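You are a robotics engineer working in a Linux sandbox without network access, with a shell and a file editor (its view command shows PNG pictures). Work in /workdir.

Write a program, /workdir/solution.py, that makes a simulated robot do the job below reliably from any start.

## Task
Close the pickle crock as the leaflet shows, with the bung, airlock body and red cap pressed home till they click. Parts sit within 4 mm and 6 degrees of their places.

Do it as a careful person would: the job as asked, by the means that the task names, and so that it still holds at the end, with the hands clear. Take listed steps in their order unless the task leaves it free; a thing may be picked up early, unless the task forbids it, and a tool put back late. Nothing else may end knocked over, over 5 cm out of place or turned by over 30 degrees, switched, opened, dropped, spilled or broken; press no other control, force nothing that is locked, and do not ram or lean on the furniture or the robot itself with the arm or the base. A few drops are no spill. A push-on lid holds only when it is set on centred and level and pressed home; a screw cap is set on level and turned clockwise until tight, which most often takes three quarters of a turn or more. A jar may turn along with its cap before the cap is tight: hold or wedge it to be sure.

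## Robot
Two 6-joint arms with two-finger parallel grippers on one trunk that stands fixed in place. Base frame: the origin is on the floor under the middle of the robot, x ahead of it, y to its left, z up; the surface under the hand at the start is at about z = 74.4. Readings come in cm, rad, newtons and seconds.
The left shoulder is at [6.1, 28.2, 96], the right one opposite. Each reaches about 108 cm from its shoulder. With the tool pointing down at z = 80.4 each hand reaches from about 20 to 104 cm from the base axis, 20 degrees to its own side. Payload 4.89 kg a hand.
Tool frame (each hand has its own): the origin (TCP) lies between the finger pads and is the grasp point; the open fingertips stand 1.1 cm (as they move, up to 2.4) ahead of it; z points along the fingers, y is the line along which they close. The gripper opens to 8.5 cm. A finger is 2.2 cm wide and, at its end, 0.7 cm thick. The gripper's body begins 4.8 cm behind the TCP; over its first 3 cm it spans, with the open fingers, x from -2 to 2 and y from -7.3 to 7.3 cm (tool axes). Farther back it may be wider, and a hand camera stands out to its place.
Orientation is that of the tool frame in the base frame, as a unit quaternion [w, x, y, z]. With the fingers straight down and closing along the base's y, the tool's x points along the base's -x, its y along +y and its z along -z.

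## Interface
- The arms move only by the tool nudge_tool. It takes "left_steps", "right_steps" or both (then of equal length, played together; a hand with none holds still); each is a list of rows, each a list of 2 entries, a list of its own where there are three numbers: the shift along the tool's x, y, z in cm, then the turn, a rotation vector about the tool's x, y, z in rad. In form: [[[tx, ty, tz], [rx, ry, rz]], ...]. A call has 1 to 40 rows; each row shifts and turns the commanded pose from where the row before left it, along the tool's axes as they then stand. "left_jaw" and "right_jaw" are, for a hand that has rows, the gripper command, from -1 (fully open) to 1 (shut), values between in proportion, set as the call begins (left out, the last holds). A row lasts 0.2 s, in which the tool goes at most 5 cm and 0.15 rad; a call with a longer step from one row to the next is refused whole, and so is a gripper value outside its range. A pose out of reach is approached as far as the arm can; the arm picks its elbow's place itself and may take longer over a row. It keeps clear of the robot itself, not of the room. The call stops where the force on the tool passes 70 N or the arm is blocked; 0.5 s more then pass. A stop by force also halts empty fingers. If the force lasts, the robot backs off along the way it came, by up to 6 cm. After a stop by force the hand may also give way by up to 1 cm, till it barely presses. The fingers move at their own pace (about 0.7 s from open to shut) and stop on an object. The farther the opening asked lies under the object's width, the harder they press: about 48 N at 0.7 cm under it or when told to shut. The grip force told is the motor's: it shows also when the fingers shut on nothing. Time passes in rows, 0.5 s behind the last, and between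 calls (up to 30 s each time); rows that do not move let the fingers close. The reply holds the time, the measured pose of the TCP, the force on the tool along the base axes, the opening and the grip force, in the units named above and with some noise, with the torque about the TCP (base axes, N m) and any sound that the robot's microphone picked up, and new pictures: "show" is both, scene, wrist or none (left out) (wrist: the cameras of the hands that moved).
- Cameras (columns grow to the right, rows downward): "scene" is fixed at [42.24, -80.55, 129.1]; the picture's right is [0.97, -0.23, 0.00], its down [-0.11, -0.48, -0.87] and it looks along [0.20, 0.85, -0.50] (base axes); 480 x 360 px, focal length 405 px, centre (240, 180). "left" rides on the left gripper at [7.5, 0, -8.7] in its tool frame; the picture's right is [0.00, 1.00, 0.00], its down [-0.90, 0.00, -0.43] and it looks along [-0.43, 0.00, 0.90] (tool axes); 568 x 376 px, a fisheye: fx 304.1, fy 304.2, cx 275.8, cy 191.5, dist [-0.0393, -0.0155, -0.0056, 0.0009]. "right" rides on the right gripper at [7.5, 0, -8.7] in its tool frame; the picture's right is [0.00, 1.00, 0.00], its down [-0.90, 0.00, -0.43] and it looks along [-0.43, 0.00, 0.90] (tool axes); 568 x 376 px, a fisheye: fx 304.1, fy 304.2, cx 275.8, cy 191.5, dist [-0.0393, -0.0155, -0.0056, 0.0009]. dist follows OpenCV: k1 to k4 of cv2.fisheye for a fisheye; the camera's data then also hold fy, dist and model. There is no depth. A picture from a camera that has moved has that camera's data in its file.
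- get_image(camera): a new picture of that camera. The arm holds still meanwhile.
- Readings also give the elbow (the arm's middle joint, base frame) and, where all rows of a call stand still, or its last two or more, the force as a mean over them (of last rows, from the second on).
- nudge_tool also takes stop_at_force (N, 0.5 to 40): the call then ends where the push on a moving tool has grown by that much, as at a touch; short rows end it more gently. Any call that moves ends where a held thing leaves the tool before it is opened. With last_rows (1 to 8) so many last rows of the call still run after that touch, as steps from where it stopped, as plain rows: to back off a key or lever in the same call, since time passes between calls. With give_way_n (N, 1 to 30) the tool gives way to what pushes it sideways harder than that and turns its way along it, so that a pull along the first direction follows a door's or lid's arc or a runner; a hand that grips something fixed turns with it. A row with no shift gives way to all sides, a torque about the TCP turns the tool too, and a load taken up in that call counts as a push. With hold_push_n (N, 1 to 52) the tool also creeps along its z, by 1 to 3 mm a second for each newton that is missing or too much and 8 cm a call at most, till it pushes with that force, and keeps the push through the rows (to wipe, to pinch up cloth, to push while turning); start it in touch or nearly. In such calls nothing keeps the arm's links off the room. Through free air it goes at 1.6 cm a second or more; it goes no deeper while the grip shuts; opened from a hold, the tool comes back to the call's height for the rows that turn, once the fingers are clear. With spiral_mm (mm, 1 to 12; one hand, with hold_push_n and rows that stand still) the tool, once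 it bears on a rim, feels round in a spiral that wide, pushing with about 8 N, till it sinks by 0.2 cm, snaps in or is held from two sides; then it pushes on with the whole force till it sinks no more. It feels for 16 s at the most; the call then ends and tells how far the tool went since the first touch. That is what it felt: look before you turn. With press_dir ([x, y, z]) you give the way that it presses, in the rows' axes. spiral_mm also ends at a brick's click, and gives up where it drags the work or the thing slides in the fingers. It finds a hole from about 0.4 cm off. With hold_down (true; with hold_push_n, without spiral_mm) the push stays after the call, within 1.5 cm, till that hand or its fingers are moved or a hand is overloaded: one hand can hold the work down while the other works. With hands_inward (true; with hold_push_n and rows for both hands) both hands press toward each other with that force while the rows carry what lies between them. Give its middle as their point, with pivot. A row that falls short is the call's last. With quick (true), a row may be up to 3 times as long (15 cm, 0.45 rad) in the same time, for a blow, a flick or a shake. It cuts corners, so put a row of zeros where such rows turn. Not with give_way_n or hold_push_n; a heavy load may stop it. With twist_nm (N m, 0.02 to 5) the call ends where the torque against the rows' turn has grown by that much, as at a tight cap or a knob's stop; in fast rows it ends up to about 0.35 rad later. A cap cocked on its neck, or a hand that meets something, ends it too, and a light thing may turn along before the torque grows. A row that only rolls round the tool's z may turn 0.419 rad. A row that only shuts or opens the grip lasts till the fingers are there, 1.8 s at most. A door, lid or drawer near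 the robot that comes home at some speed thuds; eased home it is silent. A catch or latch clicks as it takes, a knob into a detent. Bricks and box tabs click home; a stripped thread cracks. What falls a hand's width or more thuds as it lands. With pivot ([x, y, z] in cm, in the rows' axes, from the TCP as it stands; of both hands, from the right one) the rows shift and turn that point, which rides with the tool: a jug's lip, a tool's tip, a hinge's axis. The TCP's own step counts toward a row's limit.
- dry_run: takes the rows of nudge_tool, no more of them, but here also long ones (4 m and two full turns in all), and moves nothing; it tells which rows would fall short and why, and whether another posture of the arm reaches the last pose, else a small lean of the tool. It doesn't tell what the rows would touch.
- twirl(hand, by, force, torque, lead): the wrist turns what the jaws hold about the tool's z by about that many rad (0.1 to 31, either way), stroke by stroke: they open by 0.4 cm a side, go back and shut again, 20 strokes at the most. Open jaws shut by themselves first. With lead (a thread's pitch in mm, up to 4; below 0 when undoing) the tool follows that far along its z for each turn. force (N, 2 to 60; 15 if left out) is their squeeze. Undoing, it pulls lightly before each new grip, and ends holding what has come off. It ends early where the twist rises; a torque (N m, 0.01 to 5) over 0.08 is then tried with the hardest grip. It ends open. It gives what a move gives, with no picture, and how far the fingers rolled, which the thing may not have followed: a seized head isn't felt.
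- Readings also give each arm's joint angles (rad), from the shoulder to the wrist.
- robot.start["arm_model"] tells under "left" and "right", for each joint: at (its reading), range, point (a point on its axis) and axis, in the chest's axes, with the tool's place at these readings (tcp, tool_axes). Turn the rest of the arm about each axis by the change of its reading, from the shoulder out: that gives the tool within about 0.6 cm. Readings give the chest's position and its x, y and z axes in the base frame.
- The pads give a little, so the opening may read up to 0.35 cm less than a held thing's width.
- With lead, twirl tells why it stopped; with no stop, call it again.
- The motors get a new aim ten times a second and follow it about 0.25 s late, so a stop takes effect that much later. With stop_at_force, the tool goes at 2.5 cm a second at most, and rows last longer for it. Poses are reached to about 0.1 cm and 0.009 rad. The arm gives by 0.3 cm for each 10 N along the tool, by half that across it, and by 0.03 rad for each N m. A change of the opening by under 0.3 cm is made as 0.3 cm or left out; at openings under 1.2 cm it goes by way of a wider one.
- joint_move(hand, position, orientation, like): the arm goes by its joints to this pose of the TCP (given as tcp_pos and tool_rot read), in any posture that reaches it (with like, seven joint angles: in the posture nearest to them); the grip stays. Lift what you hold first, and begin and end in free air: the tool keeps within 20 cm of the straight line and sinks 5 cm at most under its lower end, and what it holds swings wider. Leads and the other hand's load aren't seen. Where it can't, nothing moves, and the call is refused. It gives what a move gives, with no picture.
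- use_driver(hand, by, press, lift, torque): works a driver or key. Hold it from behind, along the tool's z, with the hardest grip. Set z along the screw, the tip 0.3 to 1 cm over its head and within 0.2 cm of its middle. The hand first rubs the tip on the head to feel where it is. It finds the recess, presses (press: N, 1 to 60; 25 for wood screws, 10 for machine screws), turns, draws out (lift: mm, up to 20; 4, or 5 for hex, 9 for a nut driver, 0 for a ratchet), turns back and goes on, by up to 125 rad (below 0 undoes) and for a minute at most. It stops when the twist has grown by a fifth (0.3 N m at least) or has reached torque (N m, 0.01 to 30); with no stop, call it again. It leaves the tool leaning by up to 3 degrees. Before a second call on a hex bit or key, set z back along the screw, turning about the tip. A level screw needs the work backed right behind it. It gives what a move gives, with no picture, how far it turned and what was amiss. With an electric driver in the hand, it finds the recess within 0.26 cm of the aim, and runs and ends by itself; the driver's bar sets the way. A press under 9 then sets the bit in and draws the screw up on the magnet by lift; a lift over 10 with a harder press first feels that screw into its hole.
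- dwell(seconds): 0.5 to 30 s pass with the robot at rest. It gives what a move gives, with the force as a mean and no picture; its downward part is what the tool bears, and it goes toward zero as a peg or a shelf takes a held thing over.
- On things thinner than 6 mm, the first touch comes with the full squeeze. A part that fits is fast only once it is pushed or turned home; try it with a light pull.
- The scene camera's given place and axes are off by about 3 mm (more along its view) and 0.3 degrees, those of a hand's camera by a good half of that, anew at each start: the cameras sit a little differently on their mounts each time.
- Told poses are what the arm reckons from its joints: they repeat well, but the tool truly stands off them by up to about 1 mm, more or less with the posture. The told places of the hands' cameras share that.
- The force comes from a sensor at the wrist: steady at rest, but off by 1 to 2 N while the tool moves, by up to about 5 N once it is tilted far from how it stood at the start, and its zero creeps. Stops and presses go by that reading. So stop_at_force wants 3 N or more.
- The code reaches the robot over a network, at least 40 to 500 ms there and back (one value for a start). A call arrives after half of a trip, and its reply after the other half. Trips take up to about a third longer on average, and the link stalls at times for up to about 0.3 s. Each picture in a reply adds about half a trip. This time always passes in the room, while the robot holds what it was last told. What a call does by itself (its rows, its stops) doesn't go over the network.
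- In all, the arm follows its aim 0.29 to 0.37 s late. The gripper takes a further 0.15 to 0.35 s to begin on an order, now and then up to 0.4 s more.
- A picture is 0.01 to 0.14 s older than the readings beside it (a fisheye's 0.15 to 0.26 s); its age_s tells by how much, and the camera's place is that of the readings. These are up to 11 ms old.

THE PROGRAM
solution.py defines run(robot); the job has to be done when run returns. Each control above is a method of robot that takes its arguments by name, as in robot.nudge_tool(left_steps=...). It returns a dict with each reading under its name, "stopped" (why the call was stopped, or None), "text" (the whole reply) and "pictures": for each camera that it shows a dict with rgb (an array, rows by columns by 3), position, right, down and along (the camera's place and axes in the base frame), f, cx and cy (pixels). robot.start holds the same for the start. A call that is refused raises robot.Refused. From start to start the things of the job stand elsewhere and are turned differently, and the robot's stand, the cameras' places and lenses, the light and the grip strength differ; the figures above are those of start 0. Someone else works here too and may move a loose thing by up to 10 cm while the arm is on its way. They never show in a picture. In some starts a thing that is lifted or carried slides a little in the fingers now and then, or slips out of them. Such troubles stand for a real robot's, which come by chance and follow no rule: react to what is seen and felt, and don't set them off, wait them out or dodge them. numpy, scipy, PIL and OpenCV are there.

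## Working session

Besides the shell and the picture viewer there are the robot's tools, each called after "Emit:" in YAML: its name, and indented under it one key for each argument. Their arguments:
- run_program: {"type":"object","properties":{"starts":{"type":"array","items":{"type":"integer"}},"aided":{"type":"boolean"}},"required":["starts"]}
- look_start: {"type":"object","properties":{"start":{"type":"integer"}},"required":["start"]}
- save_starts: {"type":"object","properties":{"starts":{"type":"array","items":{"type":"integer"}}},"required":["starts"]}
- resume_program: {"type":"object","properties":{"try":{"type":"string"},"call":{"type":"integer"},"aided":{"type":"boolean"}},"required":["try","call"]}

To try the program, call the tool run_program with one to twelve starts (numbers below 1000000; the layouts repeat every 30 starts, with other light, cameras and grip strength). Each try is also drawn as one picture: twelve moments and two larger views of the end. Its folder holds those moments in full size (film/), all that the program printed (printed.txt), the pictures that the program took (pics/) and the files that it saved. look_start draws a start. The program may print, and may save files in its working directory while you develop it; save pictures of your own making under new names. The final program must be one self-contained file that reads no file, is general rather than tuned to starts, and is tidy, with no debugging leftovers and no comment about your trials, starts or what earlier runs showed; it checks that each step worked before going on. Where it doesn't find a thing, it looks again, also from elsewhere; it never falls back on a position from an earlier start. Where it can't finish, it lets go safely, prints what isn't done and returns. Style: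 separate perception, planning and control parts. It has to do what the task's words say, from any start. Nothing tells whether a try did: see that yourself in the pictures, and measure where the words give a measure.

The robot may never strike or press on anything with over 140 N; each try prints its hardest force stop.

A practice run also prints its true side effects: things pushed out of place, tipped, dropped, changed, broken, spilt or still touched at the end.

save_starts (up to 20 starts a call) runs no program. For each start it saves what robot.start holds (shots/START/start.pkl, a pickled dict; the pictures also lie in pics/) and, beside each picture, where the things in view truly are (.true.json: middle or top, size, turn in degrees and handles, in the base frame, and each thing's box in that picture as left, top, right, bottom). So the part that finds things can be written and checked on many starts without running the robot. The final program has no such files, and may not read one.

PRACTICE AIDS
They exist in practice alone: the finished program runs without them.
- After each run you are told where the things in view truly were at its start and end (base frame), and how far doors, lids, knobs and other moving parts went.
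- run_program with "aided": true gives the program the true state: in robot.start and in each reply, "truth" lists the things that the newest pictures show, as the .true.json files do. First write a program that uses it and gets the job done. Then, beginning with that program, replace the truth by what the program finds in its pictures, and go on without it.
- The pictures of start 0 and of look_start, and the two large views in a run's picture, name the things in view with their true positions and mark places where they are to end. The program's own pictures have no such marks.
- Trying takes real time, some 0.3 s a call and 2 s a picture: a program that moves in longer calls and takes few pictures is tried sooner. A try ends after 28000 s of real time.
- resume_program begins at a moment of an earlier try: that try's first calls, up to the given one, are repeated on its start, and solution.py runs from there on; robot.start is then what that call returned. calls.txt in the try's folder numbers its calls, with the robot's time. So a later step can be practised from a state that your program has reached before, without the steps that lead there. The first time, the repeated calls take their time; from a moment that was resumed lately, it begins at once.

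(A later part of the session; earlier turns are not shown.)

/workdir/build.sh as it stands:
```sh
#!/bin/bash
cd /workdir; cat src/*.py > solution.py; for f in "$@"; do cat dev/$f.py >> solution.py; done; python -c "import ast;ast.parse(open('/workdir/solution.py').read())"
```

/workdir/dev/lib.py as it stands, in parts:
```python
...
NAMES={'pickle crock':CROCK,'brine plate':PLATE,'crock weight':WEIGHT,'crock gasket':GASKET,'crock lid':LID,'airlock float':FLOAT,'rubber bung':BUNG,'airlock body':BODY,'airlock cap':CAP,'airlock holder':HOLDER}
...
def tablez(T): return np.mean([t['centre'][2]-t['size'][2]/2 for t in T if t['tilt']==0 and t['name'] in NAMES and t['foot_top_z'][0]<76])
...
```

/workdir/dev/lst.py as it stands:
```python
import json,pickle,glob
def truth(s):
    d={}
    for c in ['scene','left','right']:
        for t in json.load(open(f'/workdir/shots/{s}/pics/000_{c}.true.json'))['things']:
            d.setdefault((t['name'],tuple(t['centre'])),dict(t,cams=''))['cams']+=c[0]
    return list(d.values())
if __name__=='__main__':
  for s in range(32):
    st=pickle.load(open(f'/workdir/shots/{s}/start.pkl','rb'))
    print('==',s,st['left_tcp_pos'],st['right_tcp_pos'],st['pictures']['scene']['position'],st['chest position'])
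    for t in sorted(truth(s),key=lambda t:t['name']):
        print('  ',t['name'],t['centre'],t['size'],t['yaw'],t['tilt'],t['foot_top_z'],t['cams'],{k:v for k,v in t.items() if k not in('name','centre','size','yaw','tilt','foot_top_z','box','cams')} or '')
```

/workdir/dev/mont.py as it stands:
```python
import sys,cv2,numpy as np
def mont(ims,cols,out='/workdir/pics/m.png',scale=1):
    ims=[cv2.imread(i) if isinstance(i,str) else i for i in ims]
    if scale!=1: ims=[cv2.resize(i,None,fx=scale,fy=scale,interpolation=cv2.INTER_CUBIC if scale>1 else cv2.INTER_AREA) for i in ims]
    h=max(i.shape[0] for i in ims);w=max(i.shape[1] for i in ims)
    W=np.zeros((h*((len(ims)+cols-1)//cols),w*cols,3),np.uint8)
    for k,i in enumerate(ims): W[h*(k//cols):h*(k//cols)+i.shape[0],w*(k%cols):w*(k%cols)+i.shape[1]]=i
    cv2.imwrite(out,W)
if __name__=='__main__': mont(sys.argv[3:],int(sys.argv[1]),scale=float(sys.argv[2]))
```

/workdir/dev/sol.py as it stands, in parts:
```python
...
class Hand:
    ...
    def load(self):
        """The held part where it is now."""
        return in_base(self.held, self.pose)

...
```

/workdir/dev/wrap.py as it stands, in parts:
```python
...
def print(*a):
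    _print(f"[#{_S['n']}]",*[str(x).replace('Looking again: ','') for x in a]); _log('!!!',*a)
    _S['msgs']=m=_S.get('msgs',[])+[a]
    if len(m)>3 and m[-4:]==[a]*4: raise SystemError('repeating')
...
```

```bash
cd /workdir && cat src/d_plan.py | tail -n +271
```

```text
def cheapest_first(options):
    """Those of the options (cost, ...) that are possible, by rising cost."""
    return sorted((option for option in options if np.isfinite(option[0])), key=lambda option: option[0])


@dataclass(frozen=True, eq=False)
class Transfer:
    """Who takes a part and how."""
    side: str
    grasp: Pose
    opening: float
    stopover: Thing = None   # where it is set down, to be taken anew
    makeshift: bool = False  # whether it is just pinched as it lies


class Planner:
    """Chooses hands, grasps and routes that are within reach and keep clear of things."""

    def __init__(self, start):
        self.arms = {side: Arm(start, side) for side in SIDES}
        self.scene = None
        self.cap_releases = cycle(CAP_RELEASES)

    def own_body(self, side):
        """What a working arm has to keep clear of: the trunk, and the other arm's shoulder and parked hand."""
        other = next(name for name in SIDES if name != side)
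        shoulder, hand = self.arms[other].base * self.arms[other].mirror, parking(other).p
        return [upright(TRUNK, np.zeros(3), 0), upright(TRUNK, shoulder, 0), upright(PARKED_HAND, hand, hand[2] - 3)]

    def clearance(self, side, poses, opening, without=(), held=None, pads=True):
        """For each tool pose, the least gap between the arm and the scene; negative if out of reach."""
        _, reached, links = self.arms[side].solve(poses)
        gaps = np.full(len(poses), -9.0)
        if not reached.any():
            return gaps
        balls = gripper_balls(opening)[0 if pads else PAD_BALLS:]
        if held:
            balls = np.concatenate([balls, np.pad(held.hull(12), ((0, 0), (0, 1)), constant_values=0.15)])
        hand = np.array([pose.outward(balls[:, :3]) for pose, ok in zip(poses, reached) if ok])
        points = np.concatenate([hand, links[reached]], 1)
        radii = np.concatenate([balls[:, 3], np.full(links.shape[1], 4.8)])
        things = self.scene.things(without) + self.own_body(side)
        over_table = np.where(radii > 1, points[..., 2] - self.scene.table + 1, np.inf)
        gaps[reached] = (np.min([over_table] + [distance_to(thing, points) for thing in things], 0) - radii).min(1)
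        return gaps

    def awkwardness(self, side, poses, gaps):
        """A cost for tight gaps, a stretched elbow and a far-turned wrist; infinite where it can't be done."""
        joints = self.arms[side].solve(poses)[0]
        cost = (3 * ramp(gaps, 2.5, 0.3) ** 2 + ramp(joints[:, 2], 0.55, 0.25) + 0.08 * joints[:, 5] ** 2
                + ramp(abs(joints[:, 4] - np.pi / 2), 0.7, 1.2))
        return np.where(gaps > 0.3, cost, np.inf)

    def grasp_costs(self, side, part, poses, opening):
        gaps = np.min([self.clearance(side, [pose.shifted(UP * rise) for pose in poses], opening, [part])
                       for rise in (0, HOVER / 2, HOVER)], 0)
        return self.awkwardness(side, poses, gaps) + [1.5 * angle_between(pose.axis, -UP) for pose in poses]

    def seating_costs(self, side, step, held):
        """The cost of setting a held part in its seat, for each of YAWS."""
        poses = [tool_for(held, seat_of(step, self.scene), yaw) for yaw in YAWS]
        tilt = angle_between(poses[0].axis, -UP)
        opening = GRIPS[step.shape].width + 0.8
        above = [sighting(step, pose) for pose in poses]
        lowest = [pose.shifted(UP * (step.release - step.home)) for pose in poses]
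        inside = self.scene.stack if step.release < CROCK.height - 1 else ()
        gaps = np.minimum(self.clearance(side, above, opening),
                          self.clearance(side, lowest, opening, inside, pads=False))
        return self.awkwardness(side, above, gaps) + (2.5 * tilt ** 2 if tilt < step.most_tilt + 0.4 else np.inf)

    def needed_tilt(self, step):
        """How far the tool has to lean for a hand to reach the step's seat at all."""
        part = upright(step.shape, np.zeros(3), 0)
        for poses in standing_grasps(part):
            if any(np.isfinite(self.seating_costs(side, step, in_tool(part, poses[0])).min()) for side in SIDES):
                return angle_between(poses[0].axis, -UP)
        return 0.0

    def stopover_costs(self, side, held, spot, without=()):
        """The cost of setting a held part down as the spot shows, for each of YAWS."""
        poses = [tool_for(held, spot, yaw) for yaw in YAWS]
        opening = GRIPS[held.shape].opening
        gaps = np.min([self.clearance(side, [pose.shifted(UP * rise) for pose in poses], opening, without)
                       for rise in (0, HOVER)], 0)
        return self.awkwardness(side, poses, gaps) + 2.5 * angle_between(poses[0].axis, -UP) ** 2

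    def options(self, part):
        """The best grasp of each group for each hand, as (cost, side, grasp), cheapest first."""
        found = []
        for side in SIDES:
            for poses in lying_grasps(part) if part.on_its_side else standing_grasps(part):
                costs = self.grasp_costs(side, part, poses, GRIPS[part.shape].opening)
                found.append((costs.min(), side, poses[costs.argmin()]))
        return cheapest_first(found)

    def direct(self, part, step, busy=None):
        """Transfers that take a part straight to its seat, the best first."""
        ways, most_tilt = [], max(step.most_tilt, self.needed_tilt(step))
        for cost, side, grasp in self.options(part):
            held = in_tool(part, grasp)
            if angle_between(held.pose.axis, -UP) < most_tilt + 0.02:
                ways.append((cost + self.seating_costs(side, step, held).min() + 0.2 * (side != busy), side, grasp))
        return [Transfer(side, grasp, GRIPS[part.shape].opening) for _, side, grasp in cheapest_first(ways)]

    def free_spots(self, part):
        """Places on the worktop with room for the part and the hand, the handiest first."""
        spots = self.scene.crock.pose.p + grid(40, 2.5)
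        room = np.min([footprint_gap(thing, spots) - (7 if thing.shape in (CROCK, LEAFLET, WORKTOP) else 0)
                       for thing in self.scene.things([part])], 0) - max(part.shape.radius, part.shape.height / 2)
        reach = np.max([norm((spots - arm.base * arm.mirror)[:, :2]) for arm in self.arms.values()], 0)
        cost = norm(spots - part.middle) + 3 * np.maximum(reach - 82, 0) + 4 * np.maximum(6 - room, 0)
        return spread_out(spots[room > 2][np.argsort(cost[room > 2])], 6, 8)

    def by_stopover(self, part):
        """Transfers that leave the part handier than it lies now.

        An upturned part is laid on its side. The cap would fall back from there, so it is tipped further
        and let go over the table, differently from try to try.
        """
        lean, rise = np.pi / 2 if part.shape is BODY or part.lean > 2 else 0.0, 0.0
        if part.shape is CAP and lean:
            lean, rise = next(self.cap_releases)
        options = self.options(part)
        for place in self.free_spots(part):
            spot = upright(part.shape, place, 0).turned(turn(Y * lean)).resting(self.scene.table + rise)
            ways = [(cost + self.stopover_costs(side, in_tool(part, grasp), spot, [part]).min(), side, grasp)
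                    for cost, side, grasp in options]
            for _, side, grasp in cheapest_first(ways):
                yield Transfer(side, grasp, GRIPS[part.shape].opening, spot)

    def by_pinch(self, part):
        """Transfers that take a hemmed-in part, as it lies, to a free place."""
        options = []
        for side in SIDES:
            for risk, width, poses in pinches(part):
                costs = self.grasp_costs(side, part, poses, width + PINCH_PLAY)
                options.append((costs.min() + risk, side, poses[costs.argmin()], width + PINCH_PLAY))
        spots = [part.shifted(place - part.middle).resting(self.scene.table) for place in self.free_spots(part)]
        for _, side, grasp, opening in cheapest_first(options):
            for spot in spots:
                if np.isfinite(self.grasp_costs(side, part, [carried_along(grasp, part, spot)], opening)[0]):
                    yield Transfer(side, grasp, opening, spot, makeshift=True)
                    break

    def by_rim(self, part):
        """Transfers that take the overturned plate by the raised side of its rim and set it down rolled over."""
        uphill, opening = unit(UP - part.pose.axis[2] * part.pose.axis), 6.5
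        spokes = [turn(part.pose.axis * angle) @ uphill for angle in (0, 0.4, -0.4, 0.8, -0.8)]
        for place in self.free_spots(part):
            ways = []
            for side, spoke, across in product(SIDES, spokes, (part.pose.axis, -part.pose.axis)):
                grasp = Pose(part.point(part.shape.waist) + spoke * (part.shape.radius + 0.4),
                             np.stack([np.cross(spoke, across), across, -spoke], 1))
                spots = [part.turned(turn(UP * yaw) @ turn(np.pi * uphill)).shifted(place - part.middle)
                         .resting(self.scene.table) for yaw in YAWS]
                poses = [grasp] + [carried_along(grasp, part, spot) for spot in spots]
                taking, *leaving = self.grasp_costs(side, part, poses, opening)
                ways.append((taking + min(leaving), Transfer(side, grasp, opening, spots[np.argmin(leaving)], True)))
            yield from (transfer for _, transfer in cheapest_first(ways))

    def transfer(self, part, step, busy):
        """The best transfer for which the hand has a clear way to the part, or None."""
        if part.shape is PLATE and part.lean > 2:
            transfers = self.by_rim(part)
        else:
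            transfers = chain(self.direct(part, step, busy), self.by_stopover(part), self.by_pinch(part))
        for transfer in transfers:
            if self.route(transfer.side, parking(transfer.side), transfer.grasp.shifted(UP * HOVER), transfer.opening):
                return transfer
        return None

    def spare_spot(self, side, part, held):
        """Where a held part can be set aside, or None."""
        lean = np.pi / 2 if part.shape is BODY else 0.0
        spots = [upright(part.shape, place, 0).turned(turn(Y * lean)).resting(self.scene.table)
                 for place in self.free_spots(part)]
        return min(spots, key=lambda spot: self.stopover_costs(side, held, spot).min(), default=None)

    def stopover_pose(self, side, step, held, spot, now):
        """The tool pose for setting a part down so that it can be taken well from there, or None."""
        poses = [tool_for(held, spot, yaw) for yaw in YAWS]
        costs = self.stopover_costs(side, held, spot) + [0.3 * norm(rotvec(pose.R @ now.R.T)) for pose in poses]
        return next((pose for _, pose in cheapest_first(zip(costs, poses))
                     if held.shape is not BODY or self.direct(in_base(held, pose), step)), None)

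    def pressing(self, seat, opening, busy):
        """A hand and the pose in which its fingertips bear on top of a seated part, or None."""
        top = seat.point(seat.shape.height)
        found = []
        for side in SIDES:
            for tilt in (0, -0.25, -0.5):
                poses = [Pose(top + UP * 0.8 * abs(np.sin(tilt)) - R[:, 2] * fingertip(opening), R)
                         for R in (tool_rotation(yaw, tilt) for yaw in YAWS)]
                above = [pose.shifted(UP * 3) for pose in poses]
                costs = self.awkwardness(side, above, self.clearance(side, above, opening))
                found.append((costs.min() - 10 * tilt + 0.5 * (side != busy), side, poses[costs.argmin()]))
        return next((option[1:] for option in cheapest_first(found)), None)

    def viewpoints(self, point, distance, busy, avoid=()):
        """Hands and poses that look at a point from about a distance and not along the avoided views."""
        found = []
        for side in SIDES:
            settings = [(tool_rotation(yaw, tilt), abs(tilt), factor) for yaw in YAWS[::2]
                        for tilt in (0, -0.3, -0.55) for factor in (1, 1.3, 1.7)]
            sight = unit(np.array([-0.33, 0, 1]))
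            poses = [Pose(point - R @ (CAMERA_MOUNT + sight * distance * factor), R) for R, _, factor in settings]
            costs = self.awkwardness(side, poses, self.clearance(side, poses, FULL_OPENING) - 1)
            for pose, cost, (_, tilt, factor) in zip(poses, costs, settings):
                eye = pose.outward(CAMERA_MOUNT)
                if np.isfinite(cost):
                    cost += 5 * hides(self.scene.crock, point + UP + grid(3, 3), eye).mean()
                    cost += sum(3 * ramp(angle_between(eye - point, view.camera.p - point), 0.45, 0) for view in avoid)
                    found.append((cost + tilt + 2 * factor + 0.8 * (side != busy), side, pose))
        return [option[1:] for option in cheapest_first(found)]

    def courses(self, side, start, goal):
        """The corners of ways from start to goal: up, across and down, the plainest first.

        The way up or down may slant away from the crock or along the tool, the way across may swing toward the arm.
        """
        arm = self.arms[side]
        low, high = sorted((start.p[2], goal.p[2]))
        heights = [high, *np.arange(high + 3, self.scene.table + 42, 3), *np.arange(high - 5, low, -5)]
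        outward = [unit(at_height(pose.p - self.scene.crock.middle, 0)) * (pose.p[2] < self.scene.table + CROCK.height)
                   for pose in (start, goal)]
        home = at_height(arm.base * arm.mirror + 45 * X - 14 * SIDES[side] * Y, 0)
        for aside, back, detour in ((0, 0, 0), (5, 0, 0), (0, 10, 0), (0, 0, 0.4), (0, 0, 0.8)):
            ends = [pose.shifted(aside * out - back * pose.axis) for pose, out in zip((start, goal), outward)]
            for height in heights:
                over = [arm.drawn_in(Pose(at_height(pose.p, height), pose.R)) for pose in ends]
                if detour:
                    via = (1 - detour) * (over[0].p + over[1].p) / 2 + detour * (home + UP * height)
                    over[1:1] = [Pose(via, start.R), Pose(via, goal.R)]
                yield [start, *over, goal]

    def route(self, side, start, goal, opening, held=None):
        """Closely spaced poses along the first course that keeps clear, or None."""
        arm = self.arms[side]
        ends = self.clearance(side, [start, goal], opening, held=held)
        for margin in (2.0, 0.6):
            for corners in self.courses(side, start, goal):
                poses = [pose for a, b in zip(corners, corners[1:]) for pose in arm.leg(a, b)]
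                places = np.array([pose.p for pose in poses])
                needed = np.min([end - 0.15 + 0.1 * np.maximum(norm((places - pose.p)[:, :2]) - 1, 0)
                                 for end, pose in zip(ends, (start, goal))], 0).clip(-1, margin)
                smooth = abs(np.diff(arm.solve([start, *poses])[0][:, 5])).max() < 1
                if smooth and (self.clearance(side, poses, opening, held=held) > needed)[1:].all():
                    return poses
        return None
```

```bash
cd /workdir && cat src/e_control.py
```

```text
# ======================================================================================
# Control: moving a hand, gripping, feeling and pressing
# ======================================================================================

STILL = [[0.0, 0.0, 0.0], [0.0, 0.0, 0.0]]
MOST_ROWS = 40
LONGEST_SHIFT, LONGEST_TURN = 4.2, 0.145
ARRIVED = 0.6
TOUCH_FORCE = 5.0
FIRM_SQUEEZE = 45.0
PRESS_FORCES = (15.0, 28.0, 40.0, 52.0)
ARM_STIFFNESS = 19.4


class Mishap(Exception):
    """Something did not go as planned, so the job has to look again."""


def jaw_for(opening):
    return float(np.clip(1 - 2 * opening / FULL_OPENING, -1, 1))


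def rows_needed(start, goal, shift=LONGEST_SHIFT):
    return int(max(norm(goal.p - start.p) / shift, norm(rotvec(start.R.T @ goal.R)) / LONGEST_TURN)) + 1


def between(start, goal, share):
    return Pose(start.p + share * (goal.p - start.p), start.R @ turn(share * rotvec(start.R.T @ goal.R)))


def straight(start, goal, count):
    return [between(start, goal, (k + 1) / count) for k in range(count)]


def nudge(robot, hands, **arguments):
    try:
        return robot.nudge_tool(**arguments)
    except robot.Refused as refusal:
        for hand in hands:
            hand.forget_aim()
        raise Mishap(f"a move was refused ({refusal})") from refusal


class Hand:
    """One arm with its readings, its commanded pose (aim) and the part it holds (in the tool frame)."""

    def __init__(self, robot, side):
        self.robot, self.side = robot, side
        self.mount = None
        self.held = None
        self.width = 0.0
        self.clicked = False
        self.readings = 0
        self.read(robot.start)

    def read(self, reply, in_touch=False):
        """Take in a reply. The commanded pose is not told: it is averaged from poses reached in free air."""
        w, x, y, z = reply[f"{self.side}_tool_rot"]
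        self.pose = Pose(np.array(reply[f"{self.side}_tcp_pos"], float), Rotation.from_quat([x, y, z, w]).as_matrix())
        self.opening = reply[f"{self.side}_grip_width"]
        self.squeeze = reply[f"{self.side}_grip_force"]
        if not in_touch:
            self.readings += 1
            self.aim = between(self.aim, self.pose, 1 / self.readings) if self.readings > 1 else self.pose

    def forget_aim(self):
        self.aim, self.readings = self.pose, 0

    def view(self, reply):
        picture = reply["pictures"][self.side]
        tool = Pose(np.array(reply[f"{self.side}_tcp_pos"], float), told_camera(picture).R @ CAMERA_AXES)
        return View(picture, tool.times(self.mount), tool, reply[f"{self.side}_grip_width"])

    def rows_through(self, poses):
        rows = []
        for pose in poses:
            rows.append([self.aim.inward(pose.p).tolist(), rotvec(self.aim.R.T @ pose.R).tolist()])
            self.aim = pose
        return rows

    def send(self, rows, opening=None, in_touch=False, **options):
        if opening is not None:
            options[f"{self.side}_jaw"] = jaw_for(opening)
        reply = nudge(self.robot, [self], **{f"{self.side}_steps": rows}, **options)
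        self.read(reply, in_touch)
        self.clicked |= any(sound in (reply.get("heard") or "") for sound in ("snap", "click"))
        if self.held and (not self.grips(self.held.shape) or "left the tool" in (reply["stopped"] or "")):
            name, self.held = self.held.shape.name, None
            self.forget_aim()
            raise Mishap(f"the {name} slipped out of the fingers")
        return reply

    def check_arrival(self, reply):
        if not reply["stopped"] and norm(self.pose.p - self.aim.p) > ARRIVED:
            reply = self.send([STILL] * 3, in_touch=True)
        if reply["stopped"] or norm(self.pose.p - self.aim.p) > ARRIVED:
            self.forget_aim()
            raise Mishap(f"the {self.side} hand did not get where it was sent ({reply['stopped'] or 'fell short'})")

    def follow(self, poses, opening=None):
        """Go through closely spaced poses in free air, leaving out those that lie on the way anyhow."""
        kept = [self.aim]
        for pose, following in zip(poses, poses[1:]):
            detour = norm(pose.p - kept[-1].p) + norm(following.p - pose.p) - norm(following.p - kept[-1].p)
            if detour > 0.05 or rows_needed(kept[-1], following) > 1:
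                kept += straight(kept[-1], pose, rows_needed(kept[-1], pose))
        kept += straight(kept[-1], poses[-1], rows_needed(kept[-1], poses[-1]))
        for first in range(1, len(kept), MOST_ROWS):
            self.check_arrival(self.send(self.rows_through(kept[first:first + MOST_ROWS]), opening))

    def move(self, goal, shift=1.5):
        self.check_arrival(self.send(self.rows_through(straight(self.aim, goal, rows_needed(self.aim, goal, shift)))))

    def rise(self, distance):
        """Go straight up, gently at first. The first row also takes back what a press left in the aim."""
        here = Pose(at_height(self.aim.p, self.pose.p[2]), self.aim.R)
        heights = [h for h in (0.3, 0.8, *np.arange(1.6, distance, 1.5)) if h < distance] + [distance]
        self.check_arrival(self.send(self.rows_through([here.shifted(UP * height) for height in heights])))

    def lower(self, goal):
        """Go straight down to a pose, or until the hand stops twice at one height; tells whether it bears."""
        for _ in range(4):
            before = self.pose.p[2]
            above = Pose(at_height(goal.p, self.aim.p[2]), goal.R)
            poses = straight(above, goal, min(rows_needed(above, goal, 0.35), MOST_ROWS))
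            if not self.send(self.rows_through(poses), in_touch=True, stop_at_force=TOUCH_FORCE)["stopped"]:
                return False
            self.aim, self.readings = Pose(at_height(goal.p, self.pose.p[2]), goal.R), min(self.readings, 2)
            if before - self.pose.p[2] < 0.12:
                break
        return True

    def look(self):
        """A view from this hand's camera and one from the fixed camera."""
        reply = self.send([STILL] * 2, in_touch=True, show="both")
        fixed = reply["pictures"]["scene"]
        return self.view(reply), View(fixed, told_camera(fixed))

    def grips(self, shape):
        give = 1.8 if shape is BUNG else 0.5
        return self.squeeze > 2.5 and max(self.width - give, 0.15) < self.opening < self.width + 0.4

    def take(self, part, makeshift):
        """Close on a part between the fingers, harder if they chatter. A makeshift hold is as wide as it turns out."""
        grip, opening = GRIPS[part.shape], self.opening
        for squeeze in (grip.squeeze, 2 * grip.squeeze, grip.width):
            if not self.send([STILL] * 4, 0.0 if makeshift else grip.width - squeeze, in_touch=True)["stopped"]:
                break
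        self.width = self.opening if makeshift else grip.width
        if not self.grips(part.shape):
            self.send([STILL], opening, in_touch=True)
            raise Mishap(f"the fingers did not get hold of the {part.shape.name}")
        self.held = in_tool(part, self.pose) if makeshift else squared_up(in_tool(part, self.pose))

    @property
    def load(self):
        """The held part where it is now."""
        return in_base(self.held, self.pose)

    def let_go(self, gap):
        """Open by a gap; gives the part as it was left."""
        part, self.held = self.load, None
        self.send([STILL] * 2, self.width + gap, in_touch=True)
        return part

    def push(self, force, **options):
        """Press straight down, gripping a held part firmly; the aim then lies as much deeper as the arm gives."""
        if self.held and self.squeeze < FIRM_SQUEEZE:
            self.send([STILL] * 2, 0.0, in_touch=True)
        self.send([STILL] * 8, in_touch=True, hold_push_n=force, press_dir=(-UP @ self.aim.R).tolist(), **options)
        self.aim, self.readings = Pose(self.pose.p - UP * force / ARM_STIFFNESS, self.aim.R), 0

    def press_home(self):
        """Press harder and harder until something clicks."""
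        for force in PRESS_FORCES:
            if not self.clicked:
                self.push(force)

    def ease_aside(self, shift, opening=None):
        """Take the load off the hand and move it level."""
        here = Pose(self.pose.p, self.aim.R)
        self.send(self.rows_through([here] + straight(here, here.shifted(shift), 4)), opening, in_touch=True)


def move_together(robot, hands, goals, **options):
    """Move both hands, open, on straight lines."""
    count = max(rows_needed(hand.aim, goal) for hand, goal in zip(hands, goals))
    for hand, goal in zip(hands, goals):
        options[f"{hand.side}_steps"] = hand.rows_through(straight(hand.aim, goal, count)) + [STILL] * 2
        options[f"{hand.side}_jaw"] = jaw_for(FULL_OPENING)
    reply = nudge(robot, hands, **options)
    for hand in hands:
        if reply["stopped"]:
            hand.forget_aim()
        hand.read(reply)
    return reply
```

```bash
cd /workdir && cat src/f_job.py
```

```text
# ======================================================================================
# The job: the leaflet's steps in their order, each checked and retried
# ======================================================================================

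MOST_TRIES = 14
MOST_SEARCHES = 4


class Job:
    """One hand works at a time while the other stays parked."""

    def __init__(self, robot):
        self.robot = robot
        self.hands = {side: Hand(robot, side) for side in SIDES}
        self.hand = self.hands["left"]
        self.planner = Planner(robot.start)
        self.scene = None
        self.steps = list(STEPS)
        self.left_on_crock = False
        self.empty_places = []

    # ---- getting about

    def travel(self, goal, opening=None):
        """Go to a pose: directly, or else by way of the parking place."""
        hand = self.hand
        for stops in ([goal], [parking(hand.side), goal]):
            legs = [self.planner.route(hand.side, start, stop, opening or hand.opening, hand.held)
                    for start, stop in zip([hand.aim, *stops], stops)]
            if all(legs):
                return hand.follow(list(chain(*legs)), opening)
        raise Mishap(f"the {hand.side} hand has no clear way")

    def park(self):
        self.travel(parking(self.hand.side))

    def change_hand(self, side):
        if side != self.hand.side:
            self.park()
            self.hand = self.hands[side]

    # ---- looking

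    def survey(self, replies=()):
        """Look over the whole worktop with both hands, which start and end high up."""
        hands, replies = list(self.hands.values()), list(replies)
        for goals in zip(*(survey_stations(side) for side in SIDES)):
            replies.append(move_together(self.robot, hands, goals, show="wrist"))
        move_together(self.robot, hands, [parking(side) for side in SIDES])
        for hand in hands:
            hand.mount = hand.mount or find_mount([reply["pictures"][hand.side] for reply in replies])
        views = [hand.view(reply) for hand in hands for reply in replies]
        scene = read_scene(views, [step.shape for step in self.steps], self.scene)
        if scene is None:
            raise Mishap("the crock is not to be seen")
        self.scene = self.planner.scene = scene
        return views

    def search(self, shape, views):
        """Look for a missing part in the places that the views do not show well; at last, go by its colour alone."""
        scene, tried = self.scene, []
        chart = scene.chart(views)
        for _ in range(MOST_SEARCHES):
            tried.append(chart.blind_spot(scene.things(), scene.crock.middle, tried))
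            close_by = self.look_at(tried[-1], 28, 1)
            chart = scene.chart(chart.views + close_by)
            part = chart.find(shape, scene.things())
            if part and find_near(part, close_by, 0.6, chart.blockers):
                return part
        places = chart.candidates(shape, scene.things(scene.loose + scene.fixed(HOLDER)), 1)
        return upright(shape, places[0][0], scene.table) if places else None

    def find_on_table(self, shape):
        """Survey anew, and search on if a part shows nowhere, or only where a close look has just shown none."""
        views = self.survey()
        for part in self.scene.loose_parts(shape):
            if any(norm(part.middle - place) < 3 for place in self.empty_places):
                self.scene.update(part, None)
        if not self.scene.loose_parts(shape):
            self.empty_places = []
            self.scene.loose += filter(None, [self.search(shape, views)])

    def look(self):
        """A view from the working hand; on the side it notes whether the crock has been moved."""
        views = self.hand.look()
        self.scene.follow_crock(views, [self.hand.load] if self.hand.held else [])
        return views[0]

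    def look_at(self, point, distance, count):
        """Views of a point from several sides."""
        views = []
        for _ in range(count):
            for side, pose in self.planner.viewpoints(point, distance, self.hand.side, views)[:5]:
                if self.planner.route(side, parking(side), pose, FULL_OPENING):
                    self.change_hand(side)
                    self.travel(pose, FULL_OPENING)
                    views.append(self.look())
                    break
        return views

    def inspect(self, part):
        """Look at a loose part closely, to tell how it lies."""
        found = find_closely(part, self.look_at(part.middle, 19, 2), self.scene)
        if found is None:
            self.empty_places.append(part.middle)
            raise Mishap(f"the {part.shape.name} is no longer where it was seen")
        return self.scene.update(part, found)

    def next_part(self, step):
        """The loose part for a step: one that lies on the crock, or else the nearest."""
        parts = self.scene.loose_parts(step.shape)
        if not parts:
            raise Mishap(f"the {step.name} is not to be seen")
        return min(parts, key=lambda part: (not self.scene.on_crock(part), norm(part.middle - self.hand.pose.p)))

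    # ---- handling

    def pick(self, part, transfer):
        self.change_hand(transfer.side)
        hand = self.hand
        self.travel(transfer.grasp.shifted(UP * HOVER), transfer.opening)
        found = find_near(part, [self.look()], 1.2, self.scene.stack)
        if found is None:
            raise Mishap(f"the {part.shape.name} is no longer where it was seen")
        self.scene.update(part, found)
        grasp = carried_along(transfer.grasp, part, found)
        hand.move(grasp.shifted(UP * (HOVER - 1.5)))
        try:
            if hand.lower(grasp) and hand.pose.p[2] > grasp.p[2] + 0.4:
                raise Mishap(f"the fingers met something on their way to the {part.shape.name}")
            hand.take(found, transfer.makeshift)
            self.scene.update(found, None)
            self.left_on_crock = self.scene.on_crock(found)
        finally:
            hand.rise(HOVER)

    def set_down(self, step, spot):
        """Set the held part on the table."""
        hand = self.hand
        pose = self.planner.stopover_pose(hand.side, step, hand.held, spot, hand.pose)
        if pose is None:
            raise Mishap(f"there is no room to set the {step.name} down")
        self.travel(pose.shifted(UP * HOVER))
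        self.check_hold(self.look())
        pose = tool_for(hand.held, spot, yaw_of(pose))
        hand.move(pose.shifted(UP * (HOVER - 1.5)))
        self.put_down(pose if spot.bottom > self.scene.table + 0.3 else pose.shifted(UP * -0.6))

    def shift_to(self, spot, opening):
        """Set a part in a makeshift hold on the table, just as the spot shows it."""
        pose = spot.pose.times(self.hand.held.pose.inverse())
        self.travel(pose.shifted(UP * HOVER / 2))
        self.put_down(pose.shifted(UP * -0.6), max(GRASP_PLAY, opening - self.hand.width))

    def put_down(self, lowest, gap=GRASP_PLAY):
        """Lower the held part until it rests, let go of it and draw back."""
        self.hand.lower(lowest)
        self.scene.loose.append(self.hand.let_go(gap).resting(self.scene.table))
        self.left_on_crock = False
        self.hand.rise(HOVER)

    def check_hold(self, view):
        """Note how the held part sits in the fingers now."""
        part = find_in_hand(in_base(self.hand.held, view.tool), view)
        self.hand.held = in_tool(part, view.tool)
        return part

    def line_up(self, step):
        """Carry the held part over its seat and look at both; gives the tool pose that takes it home."""
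        hand = self.hand
        for _ in range(4):
            costs = self.planner.seating_costs(hand.side, step, hand.held)
            if not np.isfinite(costs.min()):
                break
            yaw = YAWS[costs.argmin()]
            expected = tool_for(hand.held, seat_of(step, self.scene), yaw)
            self.travel(sighting(step, expected))
            view = self.look()
            held = [self.check_hold(view)]
            self.scene.follow_crock([view], held)
            seen = self.scene.refit([view], held, step.guide)
            seated = tool_for(hand.held, seat_of(step, self.scene), yaw)
            if seen and norm(seated.p - expected.p) < 1.0:
                return seated
        raise Mishap(f"the {step.name} could not be lined up with its seat")

    def caught(self, step):
        """Whether the held part is still outside its seat, and not just because the fingertips bear on the rim."""
        hand = self.hand
        foot = hand.load.pose.p[2]
        if step.release > step.home:
            foot = min(foot, hand.pose.p[2] - fingertip(hand.opening) - GRIPS[step.shape].low)
        return foot > self.scene.table + step.entered

    def set_in(self, step):
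        """Lower the held part into its seat; if it catches on an edge, feel for the way in or look again.

        The cap is not felt in at once: that would drag the airlock aside, and its skirt guides it under a push.
        """
        hand = self.hand
        for earlier_tries in range(3):
            seated = self.line_up(step)
            over, lowest = seated.shifted(UP * (step.clear - step.home)), seated.shifted(UP * -0.6)
            hand.move(over.shifted(UP * 1.7))
            hand.lower(over.shifted(UP * 0.6))
            hand.forget_aim()
            bears = hand.lower(lowest)
            if self.caught(step) and step.shape is CAP:
                hand.push(PRESS_FORCES[0])
            if self.caught(step) and (earlier_tries or step.shape in (BUNG, BODY)):
                hand.push(8.0, spiral_mm=4)
                bears = hand.lower(Pose(at_height(hand.pose.p, lowest.p[2]), lowest.R))
            if (bears or hand.clicked) and not self.caught(step):
                return seated
            hand.rise(over.p[2] + 2 - hand.pose.p[2])
        raise Mishap(f"the {step.name} does not go in")

    def fit(self, step):
        """Set the held part in, press it home if it is a push fit, let go; gives a view of the result."""
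        hand = self.hand
        self.left_on_crock = True
        seated = self.set_in(step)
        if step.snaps:
            hand.press_home()
            off_axis = at_height(hand.load.middle - self.scene.crock.middle, 0)
            if norm(off_axis) > 0.2:
                hand.ease_aside(-0.8 * off_axis)
        hand.let_go(0.5 if step.shape is WEIGHT else 0.9)
        above = sighting(step, seated).shifted(UP * 1.5)
        hand.rise(above.p[2] - hand.pose.p[2])
        hand.follow([above], FULL_OPENING)
        return self.look()

    def press_from_above(self, step):
        """Press on top of a part that stands in its seat, with the fingertips."""
        opening = 2.4 if step.shape is BODY else 1.3
        choice = self.planner.pressing(seat_of(step, self.scene), opening, self.hand.side)
        if choice is None:
            raise Mishap(f"neither hand can press on the {step.name}")
        self.change_hand(choice[0])
        self.travel(choice[1].shifted(UP * 3), opening)
        if self.hand.lower(choice[1].shifted(UP * -0.7)):
            self.hand.press_home()
            self.hand.ease_aside(np.zeros(3), opening + 1.0)
        self.hand.rise(3.0)

    def check_seat(self, step, views):
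        """Whether the step's part is home. If it lies on the crock in some other way, it is noted as loose."""
        scene = self.scene
        scene.refit(views, [seat_of(step, scene)])
        seat = seat_of(step, scene)
        part = seat if self.clicked else find_on_crock(seat, views, scene.table + step.clear, scene.stack)
        if part is None:
            return False
        if step.snaps and not self.clicked and sits_in(part, seat):
            self.press_from_above(step)
        home = self.clicked if step.snaps else sits_in(part, seat)
        if home:
            scene.fitted.append(scene.measured(seat, views) or seat)
        else:
            scene.loose.append(part)
        return home

    # ---- the course of the job

    @property
    def clicked(self):
        return self.steps[0].snaps and any(hand.clicked for hand in self.hands.values())

    def set_aside(self, step):
        """Free the hand: set its part on a free place, or failing that on whatever lies under it."""
        hand = self.hand
        spot = self.planner.spare_spot(hand.side, hand.load, hand.held)
        try:
            if spot:
                self.set_down(step, spot)
        finally:
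            if hand.held:
                self.put_down(hand.aim.shifted(hand.load.resting(self.scene.table - 0.6).middle - hand.load.middle))

    def find_again(self, step):
        """After a mishap, learn anew where things are; tells whether the step's part is home already."""
        scene = self.scene
        if self.hand.held:
            self.set_aside(step)
        on_table = [part for part in scene.loose if not scene.on_crock(part)]
        if self.left_on_crock:
            scene.loose = list(on_table)
            views = self.look_at(seat_of(step, scene).middle, 24, 2)
            if self.check_seat(step, views):
                return True
            astray = find_astray(step.shape, views, scene)
            if astray:
                scene.loose = on_table + [astray]
            if len(scene.loose) > len(on_table):
                return False
        self.park()
        self.find_on_table(step.shape)
        return False

    def attempt(self, step, untouched):
        """Take the step's part once; tells whether it is home afterwards."""
        part = self.next_part(step)
        if not (untouched and part.lean < 0.1 or self.scene.on_crock(part)):
            part = self.inspect(part)
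        transfer = self.planner.transfer(part, step, self.hand.side)
        if transfer is None:
            raise Mishap(f"neither hand can take the {step.name} where it lies")
        self.pick(part, transfer)
        if transfer.makeshift:
            self.shift_to(transfer.stopover, transfer.opening)
        elif transfer.stopover:
            self.set_down(step, transfer.stopover)
        elif not self.check_seat(step, [self.fit(step)]):
            raise Mishap(f"the {step.name} does not sit right")
        return transfer.stopover is None

    def do(self, step):
        """Carry out a step, with new tries after mishaps; tells whether it is done."""
        self.left_on_crock = unsure = False
        self.empty_places = []
        for hand in self.hands.values():
            hand.clicked = False
        for earlier_tries in range(MOST_TRIES):
            try:
                if self.scene is None:
                    self.survey([self.robot.start])
                elif unsure and self.find_again(step):
                    return True
                if self.attempt(step, untouched=earlier_tries == 0):
                    return True
                unsure = False
            except Mishap as mishap:
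                print(f"Looking again: {mishap}.")
                unsure = True
        return False

    def run(self):
        while self.steps and self.do(self.steps[0]):
            self.steps.pop(0)
        try:
            if self.hand.held:
                self.set_aside(self.steps[0])
            if self.scene:
                self.park()
        except Mishap as mishap:
            print(f"Not cleared away: {mishap}.")
        if self.steps:
            print("Not done: " + ", ".join(step.name for step in self.steps) + ".")
        else:
            print("The crock is closed.")


def run(robot):
    Job(robot).run()
```

```bash
cd /workdir/dev && cat > /tmp/p.py <<'E'
from lib import *
S=list(range(40))+list(range(300,330))+list(range(50001,50011))
rows=[]
for s in S:
    T=truth(s)
    st=pickle.load(open(f'/workdir/shots/{s}/start.pkl','rb'))
    P=np.array([t['centre'] for t in T if t['name'] in NAMES])
    c=[t for t in T if t['name']=='pickle crock'][0]
    lf=[t for t in T if 'leaf' in t['name']]
    rows.append((s,len(P),*c['centre'][:2],P[:,0].min(),P[:,0].max(),P[:,1].min(),P[:,1].max(),tablez(T),lf[0]['yaw'] if lf else 0,*st['left_tcp_pos'],*st['right_tcp_pos']))
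R=np.array(rows); np.set_printoptions(precision=1)
print(R.min(0)); print(R.max(0))
for k in range(2,10):
    o=np.argsort(R[:,k]); print(k,[(int(R[i,0]),round(R[i,k],1)) for i in o[:3]],[(int(R[i,0]),round(R[i,k],1)) for i in o[-3:]])
E
./py; timeout 550 ./py b9.py 0 0 $(seq 300 329) $(seq 50001 50010)
```

```text
[  0.   10.   53.1 -23.1  36.2  79.4 -59.7   9.1  73.  -98.   42.    6.6 101.9  47.  -47.6 102.6]
[50010.     11.     84.4    29.     64.4   102.8    -6.9    63.6    75.      0.     71.2    52.3   113.5    67.9     2.3   113.8]
2 [(14, np.float64(53.1)), (314, np.float64(53.1)), (313, np.float64(55.3))] [(27, np.float64(84.4)), (327, np.float64(84.4)), (50007, np.float64(84.4))]
3 [(315, np.float64(-23.1)), (6, np.float64(-20.5)), (36, np.float64(-20.5))] [(301, np.float64(29.0)), (1, np.float64(29.0)), (31, np.float64(29.0))]
4 [(315, np.float64(36.2)), (15, np.float64(38.4)), (316, np.float64(40.0))] [(24, np.float64(64.4)), (324, np.float64(64.4)), (50004, np.float64(64.4))]
5 [(20, np.float64(79.4)), (320, np.float64(79.5)), (315, np.float64(84.3))] [(24, np.float64(102.8)), (324, np.float64(102.8)), (50004, np.float64(102.8))]
6 [(6, np.float64(-59.7)), (36, np.float64(-59.7)), (306, np.float64(-59.7))] [(322, np.float64(-7.0)), (22, np.float64(-6.9)), (50002, np.float64(-6.9))]
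7 [(6, np.float64(9.1)), (36, np.float64(9.1)), (306, np.float64(9.1))] [(301, np.float64(63.6)), (1, np.float64(63.6)), (31, np.float64(63.6))]
8 [(315, np.float64(73.0)), (303, np.float64(73.0)), (328, np.float64(73.0))] [(50006, np.float64(74.9)), (316, np.float64(75.0)), (304, np.float64(75.0))]
9 [(32, np.float64(-98.0)), (314, np.float64(-81.0)), (0, np.float64(0.0))] [(50008, np.float64(0.0)), (50009, np.float64(0.0)), (50010, np.float64(0.0))]
300 bung float 5s
302 eight 4s
303  body 4s
306  body 5s
307 bung 4s
308  body 4s
309 bung 5s
310 bung d cap 5s
312 eight eight  body 8s
314 bung  body 5s
317  body float 5s
318 bung  body 5s
322 bung 4s
324 bung 4s
326  body 4s
327 bung 4s
328 bung  body 6s
50002 bung 4s
50004 bung 4s
50006  body 4s
50007 bung 4s
50008 bung  body 6s
50010 bung 5s
```

```bash
cd /workdir && ./build.sh wrap && awk 'length>120' src/*.py | wc -l
```

```text
0
```

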